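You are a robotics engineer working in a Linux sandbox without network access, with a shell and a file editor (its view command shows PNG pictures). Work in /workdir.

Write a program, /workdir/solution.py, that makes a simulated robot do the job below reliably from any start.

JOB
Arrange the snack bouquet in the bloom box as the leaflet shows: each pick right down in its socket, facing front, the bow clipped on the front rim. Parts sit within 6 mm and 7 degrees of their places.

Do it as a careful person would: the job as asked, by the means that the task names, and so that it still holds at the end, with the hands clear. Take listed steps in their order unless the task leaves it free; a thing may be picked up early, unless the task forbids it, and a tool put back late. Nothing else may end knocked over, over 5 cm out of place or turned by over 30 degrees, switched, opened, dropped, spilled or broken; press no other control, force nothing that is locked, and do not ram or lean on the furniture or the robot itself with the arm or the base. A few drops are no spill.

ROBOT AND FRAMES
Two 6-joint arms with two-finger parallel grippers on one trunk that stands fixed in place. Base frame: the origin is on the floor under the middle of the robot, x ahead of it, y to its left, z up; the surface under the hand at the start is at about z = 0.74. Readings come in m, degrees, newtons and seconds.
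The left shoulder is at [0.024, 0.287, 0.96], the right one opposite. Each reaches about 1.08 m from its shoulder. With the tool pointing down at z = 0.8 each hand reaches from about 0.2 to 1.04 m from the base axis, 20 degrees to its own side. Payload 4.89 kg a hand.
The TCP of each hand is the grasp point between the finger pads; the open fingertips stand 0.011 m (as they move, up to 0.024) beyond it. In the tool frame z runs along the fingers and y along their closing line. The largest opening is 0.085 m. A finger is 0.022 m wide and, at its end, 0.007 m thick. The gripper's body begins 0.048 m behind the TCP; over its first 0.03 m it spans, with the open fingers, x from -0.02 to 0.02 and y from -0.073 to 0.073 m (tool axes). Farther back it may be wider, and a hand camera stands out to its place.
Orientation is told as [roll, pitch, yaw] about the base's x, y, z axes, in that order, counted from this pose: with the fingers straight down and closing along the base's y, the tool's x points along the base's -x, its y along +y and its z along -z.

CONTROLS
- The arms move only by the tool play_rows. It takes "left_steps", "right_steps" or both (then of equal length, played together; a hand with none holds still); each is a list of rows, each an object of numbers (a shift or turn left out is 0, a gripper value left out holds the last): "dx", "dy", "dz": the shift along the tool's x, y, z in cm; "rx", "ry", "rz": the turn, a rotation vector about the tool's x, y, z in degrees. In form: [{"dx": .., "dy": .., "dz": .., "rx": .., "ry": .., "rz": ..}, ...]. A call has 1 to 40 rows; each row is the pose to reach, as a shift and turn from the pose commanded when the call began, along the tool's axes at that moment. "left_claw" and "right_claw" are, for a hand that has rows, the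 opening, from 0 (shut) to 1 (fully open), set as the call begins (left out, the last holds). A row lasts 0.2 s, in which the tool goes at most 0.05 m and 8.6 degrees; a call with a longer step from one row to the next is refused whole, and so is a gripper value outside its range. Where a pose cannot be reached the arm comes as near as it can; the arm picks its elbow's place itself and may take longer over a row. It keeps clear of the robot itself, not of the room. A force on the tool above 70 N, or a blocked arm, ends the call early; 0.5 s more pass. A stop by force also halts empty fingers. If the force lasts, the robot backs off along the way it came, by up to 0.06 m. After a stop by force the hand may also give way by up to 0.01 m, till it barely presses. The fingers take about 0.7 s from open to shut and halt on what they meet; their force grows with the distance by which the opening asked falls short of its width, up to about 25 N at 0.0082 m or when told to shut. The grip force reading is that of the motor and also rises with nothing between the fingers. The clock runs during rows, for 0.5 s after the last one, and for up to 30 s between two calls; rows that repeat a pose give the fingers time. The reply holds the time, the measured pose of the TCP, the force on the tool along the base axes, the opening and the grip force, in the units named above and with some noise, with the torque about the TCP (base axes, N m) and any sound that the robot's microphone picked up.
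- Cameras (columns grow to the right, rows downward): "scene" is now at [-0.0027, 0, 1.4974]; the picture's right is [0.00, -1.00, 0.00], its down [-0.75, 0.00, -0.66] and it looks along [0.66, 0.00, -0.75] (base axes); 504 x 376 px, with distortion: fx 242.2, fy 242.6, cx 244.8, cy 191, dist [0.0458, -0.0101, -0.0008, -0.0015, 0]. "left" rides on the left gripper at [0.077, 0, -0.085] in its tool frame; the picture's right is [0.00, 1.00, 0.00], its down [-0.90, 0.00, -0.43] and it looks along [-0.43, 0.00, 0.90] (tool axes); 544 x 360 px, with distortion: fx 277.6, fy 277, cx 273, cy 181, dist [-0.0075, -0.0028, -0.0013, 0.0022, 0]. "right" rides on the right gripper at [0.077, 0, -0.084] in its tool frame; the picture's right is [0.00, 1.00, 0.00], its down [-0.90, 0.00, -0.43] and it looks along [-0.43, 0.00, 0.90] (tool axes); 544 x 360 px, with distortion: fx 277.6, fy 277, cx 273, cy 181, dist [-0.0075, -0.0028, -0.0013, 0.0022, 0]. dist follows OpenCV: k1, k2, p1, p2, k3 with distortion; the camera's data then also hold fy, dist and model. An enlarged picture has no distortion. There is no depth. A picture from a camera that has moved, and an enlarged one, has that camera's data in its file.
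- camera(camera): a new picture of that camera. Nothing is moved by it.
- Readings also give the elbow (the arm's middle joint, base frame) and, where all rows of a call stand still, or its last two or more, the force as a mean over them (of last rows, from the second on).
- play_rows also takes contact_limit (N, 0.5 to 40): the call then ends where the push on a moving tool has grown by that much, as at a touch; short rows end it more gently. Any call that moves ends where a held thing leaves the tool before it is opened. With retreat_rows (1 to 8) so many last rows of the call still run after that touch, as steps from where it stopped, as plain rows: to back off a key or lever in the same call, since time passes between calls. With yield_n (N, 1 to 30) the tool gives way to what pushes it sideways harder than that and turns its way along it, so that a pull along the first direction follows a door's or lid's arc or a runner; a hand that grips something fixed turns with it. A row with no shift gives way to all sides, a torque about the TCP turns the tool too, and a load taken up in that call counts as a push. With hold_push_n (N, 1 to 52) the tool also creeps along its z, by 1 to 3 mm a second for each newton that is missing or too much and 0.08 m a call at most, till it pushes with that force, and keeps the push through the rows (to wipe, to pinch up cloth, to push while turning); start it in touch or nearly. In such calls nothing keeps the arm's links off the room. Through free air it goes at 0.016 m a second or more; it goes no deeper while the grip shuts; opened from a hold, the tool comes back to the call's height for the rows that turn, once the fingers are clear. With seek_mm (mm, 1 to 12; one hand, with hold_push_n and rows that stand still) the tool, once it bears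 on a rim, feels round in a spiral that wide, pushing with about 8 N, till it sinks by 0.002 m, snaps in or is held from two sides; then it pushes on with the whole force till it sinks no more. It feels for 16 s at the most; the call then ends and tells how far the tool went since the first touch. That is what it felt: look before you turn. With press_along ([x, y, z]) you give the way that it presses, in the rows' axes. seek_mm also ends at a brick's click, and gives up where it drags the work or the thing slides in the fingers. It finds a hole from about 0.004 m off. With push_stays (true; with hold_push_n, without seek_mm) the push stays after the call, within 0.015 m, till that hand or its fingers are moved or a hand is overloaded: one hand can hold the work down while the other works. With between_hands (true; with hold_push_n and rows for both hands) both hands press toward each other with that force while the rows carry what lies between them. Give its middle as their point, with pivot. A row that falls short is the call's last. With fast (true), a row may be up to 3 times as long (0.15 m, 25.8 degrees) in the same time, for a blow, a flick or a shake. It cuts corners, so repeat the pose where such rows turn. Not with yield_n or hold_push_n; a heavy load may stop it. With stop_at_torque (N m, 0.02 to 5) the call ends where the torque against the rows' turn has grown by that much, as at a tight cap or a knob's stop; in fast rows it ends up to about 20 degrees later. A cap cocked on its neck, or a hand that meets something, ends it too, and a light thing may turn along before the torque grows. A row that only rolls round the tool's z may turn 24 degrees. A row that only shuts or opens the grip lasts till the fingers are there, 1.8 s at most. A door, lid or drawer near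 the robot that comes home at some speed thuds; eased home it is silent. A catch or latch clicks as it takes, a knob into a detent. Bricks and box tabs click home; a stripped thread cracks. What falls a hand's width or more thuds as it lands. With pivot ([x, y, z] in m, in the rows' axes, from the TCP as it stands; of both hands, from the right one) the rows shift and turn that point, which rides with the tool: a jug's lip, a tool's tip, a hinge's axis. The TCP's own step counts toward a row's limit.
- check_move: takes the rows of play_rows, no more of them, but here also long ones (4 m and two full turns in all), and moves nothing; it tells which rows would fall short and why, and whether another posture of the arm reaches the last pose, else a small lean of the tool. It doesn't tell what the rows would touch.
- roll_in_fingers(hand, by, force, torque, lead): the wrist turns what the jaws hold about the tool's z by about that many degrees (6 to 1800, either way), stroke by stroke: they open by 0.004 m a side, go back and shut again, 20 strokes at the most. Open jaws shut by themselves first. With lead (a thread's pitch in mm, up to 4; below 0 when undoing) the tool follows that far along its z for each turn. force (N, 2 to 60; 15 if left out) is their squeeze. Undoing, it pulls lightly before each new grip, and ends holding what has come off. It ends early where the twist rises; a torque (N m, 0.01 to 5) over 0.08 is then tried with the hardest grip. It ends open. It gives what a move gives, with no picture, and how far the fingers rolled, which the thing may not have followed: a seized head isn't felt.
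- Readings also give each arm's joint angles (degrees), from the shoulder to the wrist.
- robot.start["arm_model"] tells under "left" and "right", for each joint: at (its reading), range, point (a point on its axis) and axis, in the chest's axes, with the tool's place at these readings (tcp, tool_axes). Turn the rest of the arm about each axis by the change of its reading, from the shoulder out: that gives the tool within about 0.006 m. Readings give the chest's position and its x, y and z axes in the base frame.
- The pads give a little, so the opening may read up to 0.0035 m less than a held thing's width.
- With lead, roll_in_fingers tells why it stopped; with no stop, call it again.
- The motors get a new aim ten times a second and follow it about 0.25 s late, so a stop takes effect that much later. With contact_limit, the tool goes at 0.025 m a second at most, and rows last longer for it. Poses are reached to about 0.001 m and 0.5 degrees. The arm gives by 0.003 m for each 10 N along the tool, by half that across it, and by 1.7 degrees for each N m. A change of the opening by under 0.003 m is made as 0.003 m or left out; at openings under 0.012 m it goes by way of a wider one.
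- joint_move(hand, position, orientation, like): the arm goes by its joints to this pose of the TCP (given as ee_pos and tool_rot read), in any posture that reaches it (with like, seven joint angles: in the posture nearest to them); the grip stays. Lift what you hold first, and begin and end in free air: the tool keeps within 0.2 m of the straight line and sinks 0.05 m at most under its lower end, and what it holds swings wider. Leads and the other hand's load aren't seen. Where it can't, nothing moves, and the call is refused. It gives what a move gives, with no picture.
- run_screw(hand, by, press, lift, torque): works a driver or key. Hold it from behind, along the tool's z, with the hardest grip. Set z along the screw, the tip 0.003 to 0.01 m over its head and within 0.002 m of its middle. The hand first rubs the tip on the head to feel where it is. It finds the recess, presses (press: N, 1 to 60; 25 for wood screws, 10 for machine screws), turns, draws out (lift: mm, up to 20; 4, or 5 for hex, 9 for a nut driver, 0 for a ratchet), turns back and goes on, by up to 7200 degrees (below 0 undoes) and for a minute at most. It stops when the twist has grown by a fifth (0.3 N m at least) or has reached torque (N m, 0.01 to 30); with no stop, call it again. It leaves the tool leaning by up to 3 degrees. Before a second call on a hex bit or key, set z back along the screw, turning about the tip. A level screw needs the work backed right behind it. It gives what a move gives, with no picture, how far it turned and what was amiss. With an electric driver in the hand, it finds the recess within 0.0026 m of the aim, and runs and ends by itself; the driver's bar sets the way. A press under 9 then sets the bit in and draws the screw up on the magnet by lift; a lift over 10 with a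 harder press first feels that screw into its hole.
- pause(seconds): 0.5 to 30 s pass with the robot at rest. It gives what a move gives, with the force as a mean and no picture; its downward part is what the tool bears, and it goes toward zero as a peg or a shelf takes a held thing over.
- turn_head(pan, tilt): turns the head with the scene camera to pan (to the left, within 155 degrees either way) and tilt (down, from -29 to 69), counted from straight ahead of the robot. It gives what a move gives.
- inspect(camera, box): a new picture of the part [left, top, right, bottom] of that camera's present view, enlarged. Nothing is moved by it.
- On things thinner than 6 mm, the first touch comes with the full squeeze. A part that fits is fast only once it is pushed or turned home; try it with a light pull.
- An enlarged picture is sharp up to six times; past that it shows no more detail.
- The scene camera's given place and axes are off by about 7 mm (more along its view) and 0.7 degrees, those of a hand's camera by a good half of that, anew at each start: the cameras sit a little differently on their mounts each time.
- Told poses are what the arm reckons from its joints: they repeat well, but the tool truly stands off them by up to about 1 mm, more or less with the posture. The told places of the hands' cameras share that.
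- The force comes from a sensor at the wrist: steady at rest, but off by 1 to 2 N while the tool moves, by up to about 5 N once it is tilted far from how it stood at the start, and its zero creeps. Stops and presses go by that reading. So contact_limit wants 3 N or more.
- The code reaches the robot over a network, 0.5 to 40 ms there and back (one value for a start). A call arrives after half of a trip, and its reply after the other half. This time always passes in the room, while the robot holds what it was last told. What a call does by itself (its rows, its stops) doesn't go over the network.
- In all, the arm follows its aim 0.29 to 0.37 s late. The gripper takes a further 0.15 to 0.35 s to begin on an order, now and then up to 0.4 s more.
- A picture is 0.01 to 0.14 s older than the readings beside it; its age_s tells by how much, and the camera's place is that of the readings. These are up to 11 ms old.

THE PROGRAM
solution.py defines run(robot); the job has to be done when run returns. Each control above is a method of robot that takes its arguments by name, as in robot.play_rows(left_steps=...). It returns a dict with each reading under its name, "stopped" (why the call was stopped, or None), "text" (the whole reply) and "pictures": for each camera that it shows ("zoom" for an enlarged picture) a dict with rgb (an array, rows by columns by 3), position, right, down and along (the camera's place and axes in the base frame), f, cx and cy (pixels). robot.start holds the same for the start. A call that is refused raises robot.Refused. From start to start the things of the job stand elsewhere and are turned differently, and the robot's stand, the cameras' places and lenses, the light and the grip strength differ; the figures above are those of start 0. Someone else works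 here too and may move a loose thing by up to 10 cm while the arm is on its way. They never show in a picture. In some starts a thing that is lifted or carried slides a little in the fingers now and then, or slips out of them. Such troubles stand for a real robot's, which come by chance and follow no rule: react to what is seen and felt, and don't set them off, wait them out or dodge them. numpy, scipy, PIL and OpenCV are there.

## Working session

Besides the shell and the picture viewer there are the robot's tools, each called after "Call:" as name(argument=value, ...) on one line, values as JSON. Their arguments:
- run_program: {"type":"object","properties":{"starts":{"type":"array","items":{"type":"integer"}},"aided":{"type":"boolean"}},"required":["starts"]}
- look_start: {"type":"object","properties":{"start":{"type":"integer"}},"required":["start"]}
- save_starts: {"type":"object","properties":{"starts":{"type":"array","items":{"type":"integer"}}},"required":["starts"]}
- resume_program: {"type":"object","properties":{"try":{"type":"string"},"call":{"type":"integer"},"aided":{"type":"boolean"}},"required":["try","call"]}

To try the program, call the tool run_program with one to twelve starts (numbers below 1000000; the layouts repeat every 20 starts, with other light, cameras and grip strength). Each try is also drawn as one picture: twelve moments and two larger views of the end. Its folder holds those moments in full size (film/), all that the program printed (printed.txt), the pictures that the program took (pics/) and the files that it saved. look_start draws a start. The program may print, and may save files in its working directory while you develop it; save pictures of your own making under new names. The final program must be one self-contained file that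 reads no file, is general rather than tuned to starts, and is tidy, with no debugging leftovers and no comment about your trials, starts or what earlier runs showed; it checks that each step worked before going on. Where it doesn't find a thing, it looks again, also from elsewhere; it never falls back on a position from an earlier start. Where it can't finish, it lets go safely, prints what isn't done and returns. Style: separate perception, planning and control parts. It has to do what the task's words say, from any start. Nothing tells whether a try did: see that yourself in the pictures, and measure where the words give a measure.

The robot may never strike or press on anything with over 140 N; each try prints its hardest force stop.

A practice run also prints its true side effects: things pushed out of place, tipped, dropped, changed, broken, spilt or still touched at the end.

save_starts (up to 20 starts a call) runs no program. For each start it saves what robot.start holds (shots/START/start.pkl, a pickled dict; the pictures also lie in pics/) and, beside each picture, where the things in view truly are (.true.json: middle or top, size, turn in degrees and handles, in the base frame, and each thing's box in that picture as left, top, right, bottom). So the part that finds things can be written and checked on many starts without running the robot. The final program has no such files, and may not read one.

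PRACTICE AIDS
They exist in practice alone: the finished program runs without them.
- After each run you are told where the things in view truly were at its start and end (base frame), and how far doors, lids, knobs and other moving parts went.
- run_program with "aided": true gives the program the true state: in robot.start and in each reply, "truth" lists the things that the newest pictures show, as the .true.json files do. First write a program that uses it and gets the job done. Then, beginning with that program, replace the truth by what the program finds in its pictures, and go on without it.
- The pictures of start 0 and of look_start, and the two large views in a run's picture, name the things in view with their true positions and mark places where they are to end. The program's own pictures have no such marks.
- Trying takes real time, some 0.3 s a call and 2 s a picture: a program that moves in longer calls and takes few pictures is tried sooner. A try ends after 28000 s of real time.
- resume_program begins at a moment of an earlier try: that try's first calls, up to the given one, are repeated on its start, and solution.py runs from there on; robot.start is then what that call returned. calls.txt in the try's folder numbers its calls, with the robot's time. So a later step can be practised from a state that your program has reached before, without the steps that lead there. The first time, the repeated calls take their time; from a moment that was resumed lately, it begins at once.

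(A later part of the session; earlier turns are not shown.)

```bash
cd /workdir && wc -l src/* dev/* build.sh solution.py && cat build.sh && cat src/10_geometry.py src/20_models.py
```

```text
   165 src/10_geometry.py
   215 src/20_models.py
   354 src/30_perception.py
   270 src/40_planning.py
   259 src/50_control.py
     7 dev/ba.npy
    50 dev/ba.py
    42 dev/base.py
    20 dev/chroma.py
    16 dev/cls.py
   105 dev/collect.py
    27 dev/fitbox.py
    57 dev/geo.py
    36 dev/geofit.py
    72 dev/hooks.py
    42 dev/kin.py
    30 dev/lib.py
     7 dev/main_survey.py
    28 dev/rectp.py
    32 dev/static.py
    16 dev/v.py
     5 build.sh
  1342 solution.py
  3197 total
#!/bin/bash
# build.sh [dev main file]: without argument the final program
cd /workdir
if [ -z "$1" ]; then cat src/*.py > solution.py; else cat src/*.py dev/hooks.py dev/$1.py > solution.py; fi
python3 -m pyflakes solution.py 2>/dev/null; python3 -c "import ast;ast.parse(open('solution.py').read())"; wc -l solution.py
"""Arrange the snack bouquet in the bloom box, in the order that the leaflet gives.

The file has five parts: geometry, models, perception, planning and control.
Lengths are in metres, angles in degrees and poses are 4 x 4 matrices, unless said otherwise.
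"""
import copy
import itertools
from dataclasses import dataclass

import cv2
import numpy as np
from scipy.sparse.csgraph import dijkstra
from scipy.spatial.transform import Rotation

MM = 0.001

# ======================================================================================
# Geometry
# ======================================================================================


def pose(position=(0, 0, 0), axes=np.eye(3)):
    T = np.eye(4)
    T[:3, :3], T[:3, 3] = axes, position
    return T


def shift(x=0.0, y=0.0, z=0.0):
    return pose((x, y, z))


def twist(v):
    """Pose(s) from a shift and a rotation vector in radians."""
    v = np.asarray(v, float)
    T = np.tile(np.eye(4), v.shape[:-1] + (1, 1))
    T[..., :3, :3] = Rotation.from_rotvec(v[..., 3:].reshape(-1, 3)).as_matrix().reshape(v.shape[:-1] + (3, 3))
    T[..., :3, 3] = v[..., :3]
    return T


def turn(axis, angle):
    """Pose(s) turned about the x, y or z axis."""
    return twist(np.multiply.outer(np.radians(angle), np.eye(6)[3 + "xyz".index(axis)]))


def untwist(T):
    return np.concatenate([T[..., :3, 3], Rotation.from_matrix(T[..., :3, :3]).as_rotvec()], -1)


def inv(T):
    return np.linalg.inv(T)


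def apply(T, points):
    return np.asarray(points, float) @ np.swapaxes(T[..., :3, :3], -1, -2) + (
        T[:3, 3] if T.ndim == 2 else T[..., None, :3, 3])


def unit(v):
    return v / np.maximum(np.linalg.norm(v, axis=-1, keepdims=True), 1e-12)


def apart(A, B):
    """Distance and angle between two poses."""
    d = untwist(inv(A) @ B)
    return np.linalg.norm(d[..., :3], axis=-1), np.degrees(np.linalg.norm(d[..., 3:], axis=-1))


def between(A, B, step=0.01, angle=3.0):
    """Poses on the straight way from A (left out) to B."""
    length, swing = apart(A, B)
    n = int(np.ceil(max(length / step, swing / angle, 1)))
    return A @ twist(untwist(inv(A) @ B) * np.linspace(1 / n, 1, n)[:, None])


class Solids:
    """Cuboids, each with a pose, half sizes and the name of its colour."""

    def __init__(self, poses=(), halves=(), colours=()):
        self.poses = np.asarray(poses, float).reshape(-1, 4, 4)
        self.halves = np.asarray(halves, float).reshape(-1, 3)
        self.colours = np.asarray(colours, dtype="U8")

    def __len__(self):
        return len(self.halves)

    def __add__(self, other):
        return Solids(np.concatenate([self.poses, other.poses]), np.concatenate([self.halves, other.halves]),
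                      np.concatenate([self.colours, other.colours]))

    def __getitem__(self, index):
        return Solids(self.poses[index], self.halves[index], self.colours[index])

    def at(self, T):
        return Solids(T @ self.poses, self.halves, self.colours)

    def only(self, *colours):
        return self[np.isin(self.colours, colours)]

    def grown(self, by):
        return Solids(self.poses, self.halves + by, self.colours)

    def blank(self):
        return Solids(self.poses, self.halves, [""] * len(self))

    def distance(self, points):
        """Distance from each point to the nearest cuboid."""
        nearest = np.full(len(points), np.inf)
        for T, half in zip(self.poses, self.halves):
            beyond = np.maximum(np.abs((points - T[:3, 3]) @ T[:3, :3]) - half, 0)
            nearest = np.minimum(nearest, np.linalg.norm(beyond, axis=1))
        return nearest

    def hits(self, origin, ends):
        """Where each ray first enters each cuboid, as a share of the way to its end (inf if it misses)."""
        axes = self.poses[:, :3, :3]
        start = np.einsum("ni,nij->nj", origin - self.poses[:, :3, 3], axes)[:, None]
        way = (ends - origin) @ axes
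        way[np.abs(way) < 1e-12] = 1e-12
        a, b = (-self.halves[:, None] - start) / way, (self.halves[:, None] - start) / way
        enter, leave = np.minimum(a, b).max(2), np.maximum(a, b).min(2)
        return np.where((enter < leave) & (enter > 0), enter, np.inf)

    def hide(self, origin, points):
        return (self.hits(origin, points) < 1).any(0)


def join(parts):
    return sum(parts, Solids())


def block(x, y, z, colour=""):
    """A cuboid from its spans in millimetres; a single number spans that far to both sides."""
    spans = np.array([sorted(s) if np.ndim(s) else (-s, s) for s in (x, y, z)], float) * MM
    return Solids(pose(spans.mean(1)), (spans[:, 1] - spans[:, 0]) / 2, [colour])


def disc(radius, y, z, colour):
    """An octagon about the y axis, at the height z (millimetres)."""
    return join(block(radius, y, 0.414 * radius, colour).at(shift(z=z * MM) @ turn("y", a))
                for a in (0, 45, 90, 135))


def gaps(poses, halves, fixed, limit):
    """Least gap, up to limit, from moving cuboids (states x cuboids) to fixed ones, for each state.

    Thick moving cuboids are an arm's links, and count as rounded.
    """
    least = np.full(len(poses), float(limit))
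    radius = np.where(halves.min(1) > 0.035, halves.min(1), 0)
    reach = np.einsum("smij,mj->smi", np.abs(poses[..., :3, :3]), halves) + limit
    low, high = poses[..., :3, 3] - reach, poses[..., :3, 3] + reach
    size = np.einsum("nij,nj->ni", np.abs(fixed.poses[:, :3, :3]), fixed.halves)
    fixed_low, fixed_high = fixed.poses[:, :3, 3] - size, fixed.poses[:, :3, 3] + size
    m, n = np.nonzero(((low.min(0)[:, None] < fixed_high) & (high.max(0)[:, None] > fixed_low)).all(2))
    s, k = np.nonzero(((low[:, m] < fixed_high[n]) & (high[:, m] > fixed_low[n])).all(2))
    if len(s):
        A, B = poses[s, m[k]], fixed.poses[n[k]]
        a, b = np.swapaxes(A[:, :3, :3], 1, 2), np.swapaxes(B[:, :3, :3], 1, 2)
        axes = np.concatenate([a, b, unit(np.cross(a[:, :, None], b[:, None]).reshape(-1, 9, 3))], 1)
        spread = (np.abs(axes @ A[:, :3, :3]) @ (halves - radius[:, None])[m[k], :, None] + radius[m[k], None, None]
                  + np.abs(axes @ B[:, :3, :3]) @ fixed.halves[n[k], :, None])
        gap = (np.abs(axes @ (A - B)[:, :3, 3:]) - spread)[..., 0]
        np.minimum.at(least, s, np.where(axes.any(2), gap, -np.inf).max(1))
    return least


# ======================================================================================
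# Models: the things of the job and the robot (their figures are in millimetres)
# ======================================================================================

TABLE = 0.74
SOCKET_DEPTH = 27.8 * MM


def spots(x, y, z):
    return np.array(list(itertools.product(np.atleast_1d(x), np.atleast_1d(y), np.atleast_1d(z))), float) * MM


def ring(x, y, z):
    """Points round a level rectangle."""
    along = np.linspace(-0.8, 0.8, 5)
    return np.concatenate([spots(x * along, (-y, y), z), spots((-x, x), y * along, z)])


@dataclass(frozen=True, eq=False)
class Model:
    name: str
    solids: Solids
    pattern: list      # of (colour, whether it is wanted there, points)


@dataclass(frozen=True, eq=False)
class Part(Model):
    face: str          # colour of the head's front
    head: np.ndarray   # points in the head
    foot: np.ndarray   # points in what goes into the seat
    sign: tuple        # a colour and points that show whether the part is at a place
    hold: np.ndarray   # the point that comes between the pads
    thickness: float   # in the grip
    opening: float     # of the fingers on their way to it


@dataclass(frozen=True, eq=False)
class Pick(Part):
    """A pick's origin is its tip; z runs to its head and its front looks along -y."""
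    colour: str        # of the stick
    bare: float        # length of the stick below the head
    lying: tuple       # patterns: face up, face down


def make_pick(name, colour, body, head, colours, bare, stick, hold, thickness, opening):
    solids = block(3.5, 1.2, (0, 2), colour) + block(4, 1.5, (2, stick), colour) + body
    shaft = np.linspace(4, bare - 4, 6)
    pattern = [(colour, True, spots((-1.5, 1.5), 0, shaft)), (colour, False, spots((-8, 8), 0, shaft)),
               (colour, False, spots((-2, 2), 0, (-5, -8, -11)))]
    behind = spots(0, 0, np.linspace(bare + 4, stick - 3, 6))
    lying = tuple(pattern + [(colour, down, behind), (colours[down], True, head)] for down in (False, True))
    sign = colour, spots((-4.5, 4.5), (-2, 2), np.linspace(31, bare - 2, 5))
    return Pick(name, solids, pattern, colours[0], head, spots(0, 0, np.linspace(0, bare, 8)), sign, np.array([0, *hold]) * MM, thickness * MM,
                opening * MM, colour, bare * MM, lying)


def make_daisy(name, petals):
    face = spots((-12, 12), -9, (62, 70, 78))
    return make_pick(name, "stem", disc(21, (-14.5, -1.5), 70, ""), np.vstack([face, spots((-5, 5), -9, 84)]),
                     (petals, petals), 49, 73, (-4, 73), 7, 30)


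PINK_DAISY, WHITE_DAISY = make_daisy("pink daisy", "petal"), make_daisy("white daisy", "plain")
OWL = make_pick("owl", "stick", block(17.5, (-2.5, -1.5), (50, 144)), spots((-9, 9), -2, (65, 90, 115, 130)),
                ("any", "plain"), 50, 105, (-2, 127), 1, 22)
GREETING = make_pick("greeting", "stick", disc(29.5, (-2.5, -1.5), 103, ""), spots((-16, 16), -2, (90, 103, 116)),
                     ("blue", "plain"), 73, 115, (-0.5, 117), 4, 22)
COCONUT = make_pick("coconut", "stick", block(19, (-12.5, -1.5), (57, 162)),
                    spots((-13, 13), -7, np.linspace(66, 154, 6)), ("wrapper", "wrapper"), 57, 128, (-5.5, 137), 14, 28)
WAFER = make_pick("wafer", "stick", block(32, (-12.5, -1.5), (68, 185)), spots((-25, 25), -7, (80, 105, 150, 172)),
                  ("yellow", "yellow"), 68, 145, (-7, 172), 11, 28)
MONEY = make_pick("money", "stick", block(32.5, (-2.5, -1.5), (84, 236)), spots((-20, 20), -2, (100, 140, 180, 220)),
                  ("note", "plain"), 84, 198, (-2, 217), 1, 22)

# The bow's origin lies in its clip's slot, where the rim ends up.
LOOPS = spots((-20, -8, 0, 8, 20), -10, (-17, -11))
BOW = Part("bow", block(9, (-3.5, -1.8), (-26, 0), "clip") + block(9, (1.8, 3.7), (-16, 0), "clip")
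           + block(9, (-3.5, 3.7), (0, 2.2), "clip")
           + join(block(5.5, (-15, -5.3), (0, length), "clip").at(shift(z=-17 * MM) @ turn("y", side * angle))
                  for angle, length in ((27, 20), (72, 28), (108, 26)) for side in (-1, 1)),
           [("clip", True, LOOPS), ("clip", False, spots((-36, 36), -10, (-20, -10)))], "clip", LOOPS,
           spots((-8, 8), (-2, 3), (-16, -8, 0)), ("clip", LOOPS), np.array([0, -4, -19]) * MM, 55 * MM, 72 * MM)


def socket_at(x, row, lean):
    return shift(x * MM, (26 * row - 39) * MM, 37.7 * MM) @ turn("y", np.sign(x) * lean)


# The leaflet's steps: which pick goes where in the box, whose front looks along -y.
LEAFLET = [
    [(PINK_DAISY, socket_at(-58, 0, 20)), (WHITE_DAISY, socket_at(-20, 0, 6)),
     (WHITE_DAISY, socket_at(20, 0, 6)), (PINK_DAISY, socket_at(58, 0, 20))],
    [(OWL, socket_at(-45, 1, 16)), (GREETING, socket_at(0, 1, 0)), (OWL, socket_at(45, 1, 16))],
    [(WAFER, socket_at(-24, 2, 9)), (WAFER, socket_at(24, 2, 9)),
     (COCONUT, socket_at(-66, 2, 24)), (COCONUT, socket_at(66, 2, 24))],
    [(MONEY, socket_at(-46, 3, 18)), (MONEY, socket_at(0, 3, 0)), (MONEY, socket_at(46, 3, 18))],
    [(BOW, shift(0, -54.5 * MM, 68 * MM))],
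]
SOCKETS = [seat for step in LEAFLET[:-1] for _, seat in step]
BOX = Model(
    "bloom box",
    join(block(95, (53 * s, 56 * s), (36, 68), "box") + block((92 * s, 95 * s), 53, (36, 68), "box") for s in (-1, 1))
    + block(95, 56, (1, 35.9), "box") + block(95.3, 56.3, (0, 9)) + block(92, 53, (35, 36))
    + join(block(6.35, 3.7, (-4, 27.8), "socket").at(seat) for seat in SOCKETS),
    [("socket", True, np.concatenate([apply(seat, spots(0, 0, (16, 24))) for seat in SOCKETS])),
     ("box", True, ring(93.5, 54.5, 60)), ("box", False, ring(70, 35, 66)), ("box", False, ring(112, 73, 0))])


def make_rack(name, columns):
    """A rack, and what stands in it from front to back in its left and right column."""
    places = [(kind, shift(x * MM, (60 * row - 90) * MM, (58.5 if kind is BOW else 16) * MM))
              for x, column in zip((-48, 48), columns) for row, kind in enumerate(column)]
    sockets = [seat for kind, seat in places if kind is not BOW]
    solids = block(83, 110, (0, 14), "wood") + join(block(6.3, 3.7, (-3, 18.5), "socket").at(s) for s in sockets)
    solids += join(block(15, 1.5, (-44, 0)).at(seat) for kind, seat in places if kind is BOW)
    pattern = [("wood", True, np.concatenate([ring(75, 102, 14), spots((-20, 20), (-60, 0, 60), 14)])),
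               ("wood", False, ring(97, 124, 7)),
               ("socket", True, np.concatenate([apply(seat, spots(0, 0, (4, 14))) for seat in sockets]))]
    return Model(name, solids, pattern), places


RACKS = [make_rack("flower rack", [(BOW, WHITE_DAISY, PINK_DAISY, OWL), (PINK_DAISY, WHITE_DAISY, GREETING, OWL)]),
         make_rack("snack rack", [(COCONUT, WAFER, MONEY, MONEY), (COCONUT, WAFER, MONEY)])]

FULL_GAP = 0.085
DOWN = turn("y", 180)
CAMERA = shift(0.0775, 0, -0.085) @ turn("y", -25.6) @ turn("z", 90)


def fingertip(gap):
    """How far the fingertips stand beyond the TCP."""
    return (np.sqrt(57.15 ** 2 - (gap / MM / 2 - 5) ** 2) - 32) * MM


def link(start, end, width, thickness):
    """A bar between two points of the tool's y-z plane."""
    dy, dz = np.subtract(end, start)
    bar = block(width, thickness, (0, np.hypot(dy, dz) + thickness))
    return bar.at(shift(0, start[0] * MM, start[1] * MM) @ turn("x", np.degrees(np.arctan2(-dy, dz))))


def gripper(gap):
    pad, tip = gap / MM / 2, fingertip(gap) / MM
    knuckle = np.interp(pad, (0, 15, 42.5), (56, 61, 65)), np.interp(pad, (0, 15, 42.5), (-62, -69, -85))
    finger = (block(11, (pad, pad + 7), (tip - 8, tip)) + block(11, (pad, pad + 11), (tip - 22, tip - 8))
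              + block(12, (pad, pad + 15), (tip - 48, tip - 22)) + link(knuckle, (pad + 22, tip - 46), 14, 7)
              + link((12.7, -77), (pad + 7.7, tip - 46), 19.5, 6) + link((31, -88), knuckle, 14, 8))
    return (finger + finger.at(turn("z", 180)) + block(20, 44, (-101, -48)) + block(42, 42, (-304, -76))
            + block((-55, -30), 18, (-121, -84)) + block((66, 100), 15, (-116, -82)) + block((37, 70), 8, (-130, -100)))


class Arm:
    """The kinematics of one arm."""
    UPPER, LOWER, INSET, WRIST, HAND = 0.425, 0.392, 0.134, 0.1, 0.242
    LOW, HIGH = np.array([-120, -45, 14, -50, 20, -171]), np.array([120, 105, 156, 215, 160, 171])

    def __init__(self, side):
        self.sign = 1 if side == "left" else -1
        self.base = shift(0.06, 0.42 * self.sign, 0.96)
        inward = -self.sign
        self.links = (block(62, (70 * inward, 205 * inward), (-62, 487)) + block(42, (-35 * inward, 49 * inward), (-50, 434))
                      + block(42, (-56 * inward, 168 * inward), 42) + block((-52, 152), 42, 42))

    def frames(self, q):
        """Poses of the four links and of the tool."""
        q, g = np.moveaxis(q, -1, 0), self.sign
        upper = self.base @ turn("z", -g * q[0]) @ turn("y", q[1])
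        lower = upper @ shift(z=self.UPPER) @ turn("y", q[2])
        first = lower @ shift(z=self.LOWER) @ turn("y", -q[3])
        second = first @ shift(y=-g * self.INSET)
        tool = second @ shift(self.WRIST) @ turn("x", g * (q[4] - 90)) @ turn("z", g * q[5]) @ DOWN @ shift(z=self.HAND)
        return np.stack([upper, lower, first, second, tool], -3)

    def tool(self, q):
        return self.frames(q)[..., -1, :, :]

    def joints(self, T):
        """Joint angles for tool poses, elbow up; nan where they are out of reach."""
        g, x, z = self.sign, T[..., :3, 0], T[..., :3, 2]
        wrist = T[..., :3, 3] - self.HAND * z - self.base[:3, 3]
        with np.errstate(invalid="ignore"):
            heading = (np.arctan2(wrist[..., 1], wrist[..., 0])
                       + g * np.arcsin(self.INSET / np.hypot(wrist[..., 0], wrist[..., 1])))
            c, s = np.cos(heading), np.sin(heading)
            pitch = np.arctan2(-z[..., 0] * c - z[..., 1] * s, -z[..., 2])
            w = np.stack([np.cos(pitch) * c, np.cos(pitch) * s, -np.sin(pitch)], -1)
            wrist = wrist - self.WRIST * w
            u, v = wrist[..., 0] * c + wrist[..., 1] * s, wrist[..., 2]
            elbow = np.arccos((u * u + v * v - self.UPPER ** 2 - self.LOWER ** 2) / (2 * self.UPPER * self.LOWER))
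            shoulder = np.arctan2(u, v) - np.arctan2(self.LOWER * np.sin(elbow), self.UPPER + self.LOWER * np.cos(elbow))
            sway = np.arccos(g * (z[..., 0] * s - z[..., 1] * c))
            roll = np.arctan2(g * (x * np.cross(z, w)).sum(-1), -(x * w).sum(-1))
        return np.degrees(np.stack([-g * heading, shoulder, elbow, shoulder + elbow - pitch, sway, roll], -1))

    def allows(self, q):
        return ((q >= self.LOW) & (q <= self.HIGH)).all(-1)


class Thing:
    """A model at its place: on the table, or riding on a carrier (a rack, the box or a hand)."""

    def __init__(self, model, local, carrier=None):
        self.model, self.local, self.carrier = model, local, carrier

    @property
    def pose(self):
        return self.local if self.carrier is None else self.carrier.pose @ self.local

    def solids(self):
        return self.model.solids.at(self.pose)

    def pass_to(self, carrier):
        self.local, self.carrier = self.pose if carrier is None else inv(carrier.pose) @ self.pose, carrier
```

```bash
cd /workdir && cat src/30_perception.py
```

```text
# ======================================================================================
# Perception
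# ======================================================================================

# Each colour is one or more ranges: middle hue, its spread, least and most saturation, least brightness.
COLOURS = {
    "socket": [(203, 36, 0.16, 9, 0)], "stem": [(248, 22, 0.3, 9, 0)], "yellow": [(272, 12, 0.6, 9, 0)],
    "stick": [(287, 10, 0.25, 1.1, 0.15)], "wood": [(306, 15, 0.22, 1.0, 0.1)], "box": [(12, 34, 0.11, 0.6, 0.1)],
    "petal": [(27, 24, 0.35, 9, 0.1)], "note": [(35, 45, 0.07, 0.6, 0.2)], "clip": [(56, 20, 0.4, 9, 0)],
    "blue": [(147, 30, 0.25, 9, 0.1)], "wrapper": [(60, 45, 0.055, 9, 0.15), (200, 40, 0.07, 0.4, 0.4)],
    "plain": [(0, 999, 0, 0.16, 0.35)], "any": [(0, 999, 0, 9, 0)],
}
CORNERS = np.array(list(itertools.product((-1, 1), repeat=3)), float)
LEVEL = np.array([1, 1, 0, 0, 0, 1.0])
RANDOM = np.random.default_rng(0)


def spread_of(distance, angle):
    return np.concatenate([np.broadcast_to(distance, 3), np.radians(np.broadcast_to(angle, 3))])


def ramp(value, zero, one):
    return np.clip((value - zero) / (one - zero + 1e-9), 0, 1)


def sample(image, pixels):
    """The image at pixels (rows x columns x 2), and 0 outside it."""
    return np.concatenate([cv2.remap(image, part.astype(np.float32), None, cv2.INTER_LINEAR)
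                           for part in np.array_split(pixels, 1 + len(pixels) // 30000)])


def white_of(rgb):
    """The colour that the brighter grey parts of a picture have, or None."""
    pixels = cv2.blur(rgb, (3, 3))[::3, ::3].reshape(-1, 3) + 8.0
    grey = pixels[(np.abs(np.log(pixels / pixels[:, 1:2])).max(1) < 0.22) & (pixels[:, 1] > 70) & (pixels.max(1) < 258)]
    if len(grey) < 0.1 * len(pixels):
        return None
    return np.median(grey[grey[:, 1] >= np.percentile(grey[:, 1], 40)], 0)


class Camera:
    """What is learnt about a camera: how it sits on its mount, and its colour cast."""

    def __init__(self):
        self.mount, self.casts = np.eye(4), []

    def balanced(self, rgb):
        white = white_of(rgb)
        if white is not None:
            self.casts.append(white / white[1])
        cast = np.median(self.casts, 0) if self.casts else np.ones(3)
        return ((rgb + 8.0) / cast / (190 if white is None else white[1])).astype(np.float32)


class View:
    """An undistorted picture, with the camera's pose and the solids that may stand in its way."""

    def __init__(self, picture, camera, known, slack=0.4 * MM):
        axes = Rotation.from_matrix(np.column_stack([picture[k] for k in ("right", "down", "along")])).as_matrix()
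        self.told, self.camera, self.known, self.slack = pose(picture["position"], axes), camera, known, slack
        self.f, self.centre = picture["f"], np.array([picture["cx"], picture["cy"]])
        self.image = cv2.GaussianBlur(camera.balanced(picture["rgb"]), (0, 0), 0.8)
        red, blue = (np.log(self.image[..., k] / self.image[..., 1]) for k in (0, 2))
        self.hue, self.saturation = np.degrees(np.arctan2(blue, red)), np.hypot(red, blue)
        self.maps = {}
        self.free = self.outside(known)

    @property
    def pose(self):
        return self.told @ self.camera.mount

    def pixels(self, local):
        """Where points of the camera's frame show."""
        return np.clip(self.f * local[..., :2] / np.maximum(local[..., 2:], 1e-4) + self.centre, -9e3, 9e3)

    def project(self, points):
        return self.pixels(apply(inv(self.pose), points))

    def outside(self, solids):
        """A map that is 1 where none of the solids shows."""
        free = np.ones(self.hue.shape, np.float32)
        for corners in apply(inv(self.pose) @ solids.poses, CORNERS * solids.halves[:, None]):
            if corners[:, 2].min() > 0.004:
                cv2.fillConvexPoly(free, cv2.convexHull(np.round(self.pixels(corners)).astype(np.int32)), 0)
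        return free

    def masked(self, solids):
        """This view, with the parts left out where the solids show."""
        view = copy.copy(self)
        view.free, view.maps = self.free * self.outside(solids), {}
        return view

    def colour(self, name):
        if name not in self.maps:
            self.maps[name] = np.max([
                ramp(np.abs((self.hue - hue + 180) % 360 - 180), spread, 0.55 * spread)
                * ramp(self.saturation, 0.8 * least - 1e-3, 1.2 * least) * ramp(self.saturation, 1.15 * most, 0.85 * most)
                * ramp(self.image.max(2), 0.8 * bright, 1.2 * bright)
                for hue, spread, least, most, bright in COLOURS[name]], 0).astype(np.float32)
        return self.maps[name]

    def evidence(self, name, blur):
        """Two channels, blurred by so many pixels: the colour where the view is free, and where it is free."""
        key = name, int(np.ceil(blur))
        if key not in self.maps:
            self.maps[key] = cv2.GaussianBlur(np.dstack([self.colour(name) * self.free, self.free]), (0, 0), key[1])
        return self.maps[key]


def likeness(views, pattern, poses, blur):
    """From 0 to 1, how well the pictures show the pattern at each of the poses."""
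    cameras = [(inv(view.pose) @ poses).astype(np.float32) for view in views]
    score = np.ones(len(poses))
    for name, wanted, points in pattern:
        total = 0
        for view, T in zip(views, cameras):
            image = view.evidence(name, blur * view.f / max(np.median(T[:, 2, 3]), 0.1))
            total = total + sample(image, view.pixels(apply(T, points))).sum(1)
        found, seen = total.T
        doubt = 0.1 * len(points) * len(views)
        score *= 0.03 + 0.97 * ((found if wanted else seen - found) + (0.1 if wanted else 0.7) * doubt) / (seen + doubt)
    return score


def search(views, pattern, guesses, spread, keep=24):
    """The best pose and its likeness: the best guesses are shaken, by less and less."""
    blur = spread[0] / 2
    scores = np.concatenate([likeness(views, pattern, part, blur)
                             for part in np.array_split(guesses, 1 + len(guesses) // 20000)])
    best, middle = guesses[np.argsort(-scores)[:keep]], pose(np.concatenate([p for _, _, p in pattern]).mean(0))
    for scale in (1, 0.8, 0.6, 0.4, 0.25, 0.15):
        steps = RANDOM.normal(size=(len(best), 2400 // len(best), 6)) * spread * scale
        steps[:, 0] = 0
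        tries = best[:, None] @ middle @ twist(steps) @ inv(middle)
        scores = likeness(views, pattern, tries.reshape(-1, 4, 4), blur * scale).reshape(tries.shape[:2])
        order = np.argsort(-scores.max(1))[:max(3, 2 * len(best) // 3)]
        best = tries[order, scores.argmax(1)[order]]
    return best[0], scores.max()


def edge_points(solids, step):
    """Points on the coloured cuboids' edges: place, direction, the normals of both faces, and the cuboid."""
    rows = []
    for index in np.flatnonzero(solids.colours != ""):
        T, half = solids.poses[index], solids.halves[index]
        for a, sign_b, sign_c in itertools.product(range(3), (-1, 1), (-1, 1)):
            b, c, n = (a + 1) % 3, (a + 2) % 3, int(np.clip(2 * half[a] / step, 1, 30))
            along, one, other = T[:3, a], sign_b * T[:3, b], sign_c * T[:3, c]
            rows += [(T[:3, 3] + half[b] * one + half[c] * other + t * half[a] * along, along, one, other, index)
                     for t in (2 * np.arange(n) + 1) / n - 1]
    return [np.array(column) for column in zip(*rows)]


def outline(solids, edges, others, eye):
    """Those edge points that part their colour from another one, with the directions across the edge."""
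    points, along, one, other, index = edges
    rays = points - eye
    turning = ((one * rays).sum(1) < 0) != ((other * rays).sum(1) < 0)
    across = unit(np.cross(along, rays))
    across *= np.sign((across * (one + other)).sum(1, keepdims=True))
    points, across, index = points[turning], across[turning], index[turning]
    inner, outer = solids.hits(eye, points - 0.1 * MM * across), solids.hits(eye, points + 1.2 * MM * across)
    ours = (inner.argmin(0) == index) & ((solids.colours[outer.argmin(0)] != solids.colours[index])
                                         | np.isinf(outer.min(0)))
    points, across, index = points[ours], across[ours], index[ours]
    seen = ~others.hide(eye, points)
    return points[seen], across[seen], solids.colours[index[seen]]


def match_edges(view, local, across, colours, reach):
    """For outline points in the camera's frame: the edge's normal and its offset in pixels (nan if there is none)."""
    pixels = view.pixels(local)
    normals = unit(view.pixels(local + 1e-4 * across) - pixels)
    span = int(np.ceil(2 * reach)) + 8
    t = np.arange(-span, span + 1) / 2
    lines = pixels[:, None] + normals[:, None] * t[:, None]
    colour = np.zeros(lines.shape[:2])
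    for name in set(colours):
        colour[colours == name] = sample(view.colour(name), lines[colours == name])
    profile = sample(view.image, lines)
    slope = np.linalg.norm(profile[:, 2:] - profile[:, :-2], axis=2)
    before, here, after = slope[:, 6:-8], slope[:, 7:-7], slope[:, 8:-6]
    n = here.shape[1]
    contrast = np.max([colour[:, k:k + n] for k in (3, 5)], 0) - np.mean([colour[:, k:k + n] for k in (14, 16)], 0)
    peak = (here >= before) & (here > after) & (contrast > 0.3) & (here > 0.008)
    score = peak * contrast * np.sqrt(here) * np.exp(-0.7 * (t[8:-8] / reach) ** 2)
    at = np.arange(len(local)), score.argmax(1)
    offset = t[8:-8][at[1]] + 0.25 * (before - after)[at] / np.minimum((before + after - 2 * here)[at], -1e-9)
    return normals, np.where(score[at] > 0, offset, np.nan)


@dataclass
class Fit:
    pose: np.ndarray
    mount: np.ndarray    # correction of the camera's mount
    share: float         # of the visible outline that the pictures bear out
    count: int           # of the points that they bear out
    doubt: np.ndarray    # standard deviations of the pose


def fit(views, solids, guess, spread, reach, mount_spread=np.zeros(6), step=3 * MM):
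    """Lay the solids' outline on the pictures' edges, looking for them within reach of the guess."""
    edges = edge_points(solids, step)
    sigma = np.concatenate([spread, mount_spread, np.repeat([view.slack for view in views], 3)])
    state = np.zeros(len(sigma))
    for width in np.geomspace(reach, 0.6 * MM, 7):
        T, normal, gradient = guess @ twist(sigma[:6] * state[:6]), np.eye(len(sigma)), -state
        visible = count = 0
        for k, view in enumerate(views):
            own = slice(12 + 3 * k, 15 + 3 * k)
            camera = inv(T) @ view.pose @ twist(sigma[6:12] * state[6:12]) @ pose(sigma[own] * state[own])
            points, across, colours = outline(solids, edges, view.known.at(inv(T)), camera[:3, 3])
            local = apply(inv(camera), points)
            pixels = view.pixels(local)
            inside = ((pixels > 6) & (pixels < np.array(view.hue.shape[::-1]) - 7)).all(1)
            if not inside.any():
                continue
            points, local, colours = points[inside], local[inside], colours[inside]
            window = np.clip(width * view.f / np.median(local[:, 2]), 1.5, 40)
            normals, offset = match_edges(view, local, across[inside] @ camera[:3, :3], colours, 1.5 * window)
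            pull = np.column_stack([normals, -(normals * local[:, :2]).sum(1) / local[:, 2]]) * view.f / local[:, 2:]
            turned = pull @ camera[:3, :3].T
            J = np.zeros((len(points), len(sigma)))
            J[:, :12], J[:, own] = np.hstack([turned, np.cross(points, turned), -pull, -np.cross(local, pull)]), -pull
            J *= sigma
            weight = np.nan_to_num(1 / (1 + (offset / window) ** 2) ** 2) / max(1.0, window / 3) ** 2
            normal += J.T @ (weight[:, None] * J)
            gradient = gradient + J.T @ (weight * np.nan_to_num(offset))
            visible, count = visible + len(points), count + int((np.abs(offset) < window).sum())
        state = state + np.linalg.solve(normal, gradient)
    doubt = sigma[:6] * np.sqrt(np.diag(np.linalg.inv(normal))[:6])
    return Fit(guess @ twist(sigma[:6] * state[:6]), twist(sigma[6:12] * state[6:12]), count / max(visible, 1), count, doubt)


def on_table(xs, ys, heights=(0,)):
    return np.array(list(itertools.product(xs, ys, TABLE + np.asarray(heights))))


def around(place, radius, step, heights=(0,)):
    offsets = np.arange(-radius, radius + step / 2, step)
    return on_table(place[0] + offsets, place[1] + offsets, heights)


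def placed(points, turns=np.eye(4)[None]):
    """Each of the poses in turns, shifted to each of the points."""
    T = np.repeat(turns[None], len(points), 0)
    T[..., :3, 3] += points[:, None]
    return T.reshape(-1, 4, 4)


def likeliest(views, pattern, points, blur, count):
    """The points at which a pattern that does not depend on the turn suits best."""
    return points[np.argsort(-likeness(views, pattern, placed(points), blur))[:count]]


def find_stand(views, model, load, places):
    """The pose and likeness of the box or a rack, with the given load, near one of the places."""
    pattern = model.pattern + [(part.model.face, True, apply(part.local, part.model.head)) for part in load
                               if part.model.face in ("clip", "yellow")][:2]
    name, _, points = max(model.pattern, key=lambda group: group[1] * len(group[2]))
    circle = apply(turn("z", np.arange(0, 360, 30)), spots((45, 70), 0, points[:, 2].mean() / MM)).reshape(-1, 3)
    guesses = placed(likeliest(views, [(name, True, circle)], places, 0.015, 1500), turn("z", np.arange(0, 360, 6)))
    return search(views, pattern, guesses, spread_of(0.007, 4) * LEVEL, keep=40)


def find_lying(views, kind, place, radius):
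    """The pose and likeness of a pick that lies near the place, and whether it lies face down."""
    anchor = shift(z=-0.5 * kind.bare)
    points = likeliest(views, [(kind.colour, True, spots(0, 0, 0))],
                       around(place, radius, 0.003, np.arange(0.002, 0.04, 0.006)), 0.002, 1500)
    results = []
    for down, pattern in enumerate(kind.lying):
        turns = turn("z", np.arange(0, 360, 6)) @ turn("x", 90 if down else -90) @ anchor
        results.append(search(views, pattern, placed(points, turns), spread_of(0.003, (7, 3, 3))))
    return max(results, key=lambda result: result[1])


def find_held(views, part, tool, gap):
    """The fit of a part in the fingers, where it may have slid between the pads. The last view is the hand's own."""
    pads = tool @ shift(z=fingertip(gap) - 0.012)
    slides = RANDOM.normal(size=(6000, 6)) * spread_of((0.008, 0.0015, 0.008), (1.5, 12, 0.5)) * RANDOM.random((6000, 1))
    guesses = pads @ twist(slides) @ inv(pads) @ part.pose
    guess, _ = search(views[:-1], part.model.pattern, guesses, spread_of(0.002, (1.5, 3, 0)))
    rough = fit(views[:-1], squeezed(part.model, gap), guess, spread_of(0.003, (4, 4, 1)), 0.002, step=MM)
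    return fit(views, squeezed(part.model, gap), rough.pose, spread_of(0.002, (2, 2, 1)), 0.0012, step=MM)


def squeezed(kind, gap):
    """A part's solids in the grip: a daisy is pressed flat."""
    solids = kind.solids.at(np.eye(4)).grown(0)
    if kind in (PINK_DAISY, WHITE_DAISY) and abs(gap - kind.thickness) < 0.003:
        solids.poses[:, 1, 3] *= 0.5
        solids.halves[:, 1] *= 0.5
    return solids


def presence(views, part, screen):
    """How much of what should show of a part does show, from 0 to 1."""
    name, points = part.model.sign
    points, values = apply(part.pose, points), [0.5]
    for view in views:
        pixels = view.project(points)
        seen = ((pixels > 0) & (pixels < view.hue.shape[::-1])).all(1) & ~(view.known + screen).hide(view.pose[:3, 3], points)
        values += list(sample(cv2.dilate(view.colour(name), np.ones((5, 5))), pixels[None])[0, seen])
    return np.mean(values)


def surface_points(views):
    """Points of whatever has a texture, in the first view's frame, from pictures taken a little apart."""
    def detail(view):
        grey = np.log(view.image.mean(2))
        return grey - cv2.GaussianBlur(grey, (0, 0), 3)

    def lens(view):
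        return np.array([[view.f, 0, view.centre[0]], [0, view.f, view.centre[1]], [0, 0, 1]])

    first, details = views[0], [detail(view) for view in views]
    nearness = np.linspace(1 / 1.1, 1 / 0.22, 110)
    costs = np.zeros((len(nearness),) + first.hue.shape, np.float32)
    for view, image in zip(views[1:], details[1:]):
        T = inv(view.pose) @ first.pose
        for cost, w in zip(costs, nearness):
            H = lens(view) @ (T[:3, :3] + np.outer(T[:3, 3], (0, 0, w))) @ inv(lens(first))
            seen = cv2.warpPerspective(image, H, image.shape[::-1], flags=cv2.INTER_LINEAR | cv2.WARP_INVERSE_MAP)
            cost += cv2.blur((seen - details[0]) ** 2, (9, 9)) / (len(views) - 1)
    best, least, energy = costs.argmin(0), costs.min(0), cv2.blur(details[0] ** 2, (9, 9))
    costs[np.abs(np.arange(len(nearness))[:, None, None] - best) < 6] = np.inf
    sure = ((least < 0.3 * energy) & (costs.min(0) > 2.5 * least) & (best > 0) & (details[0] ** 2 > 0.5 * energy)
            & (energy > 0.02 ** 2) & (cv2.erode(first.free, np.ones((15, 15))) > 0))
    rows, columns = np.nonzero(sure)
    return np.column_stack([columns, rows, np.ones(len(rows))]) @ inv(lens(first)).T / nearness[best[sure], None]


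def columns_under(points, cell=0.02):
    """Upright cuboids from the table up to the points, where enough of these lie together."""
    cells, index = np.unique(np.floor(points[:, :2] / cell), axis=0, return_inverse=True)
    columns = []
    for k in range(len(cells)):
        members = points[index.ravel() == k]
        if len(members) >= 10:
            low, high = np.percentile(members[:, :2], (5, 95), axis=0)
            top = np.sort(members[:, 2])[-6]
            columns.append(Solids(shift(*(low + high) / 2, (TABLE + top) / 2), (*(high - low) / 2, (top - TABLE) / 2), [""]))
    return join(columns).grown(0.004)


def bare_places(views):
    """Places on the table near the robot with nothing round them, the barest first."""
    patch = apply(turn("z", np.arange(0, 360, 20)), spots((25, 55, 85, 110), 0, 0)).reshape(-1, 3)
    points = on_table(np.arange(0.3, 0.62, 0.04), np.arange(-0.24, 0.25, 0.04))
    score = likeness(views, [("plain", True, patch)], placed(points), 0.005)
    return points[np.argsort(0.3 * np.linalg.norm(points[:, :2] - (0.42, 0), axis=1) - score)[:12]]
```

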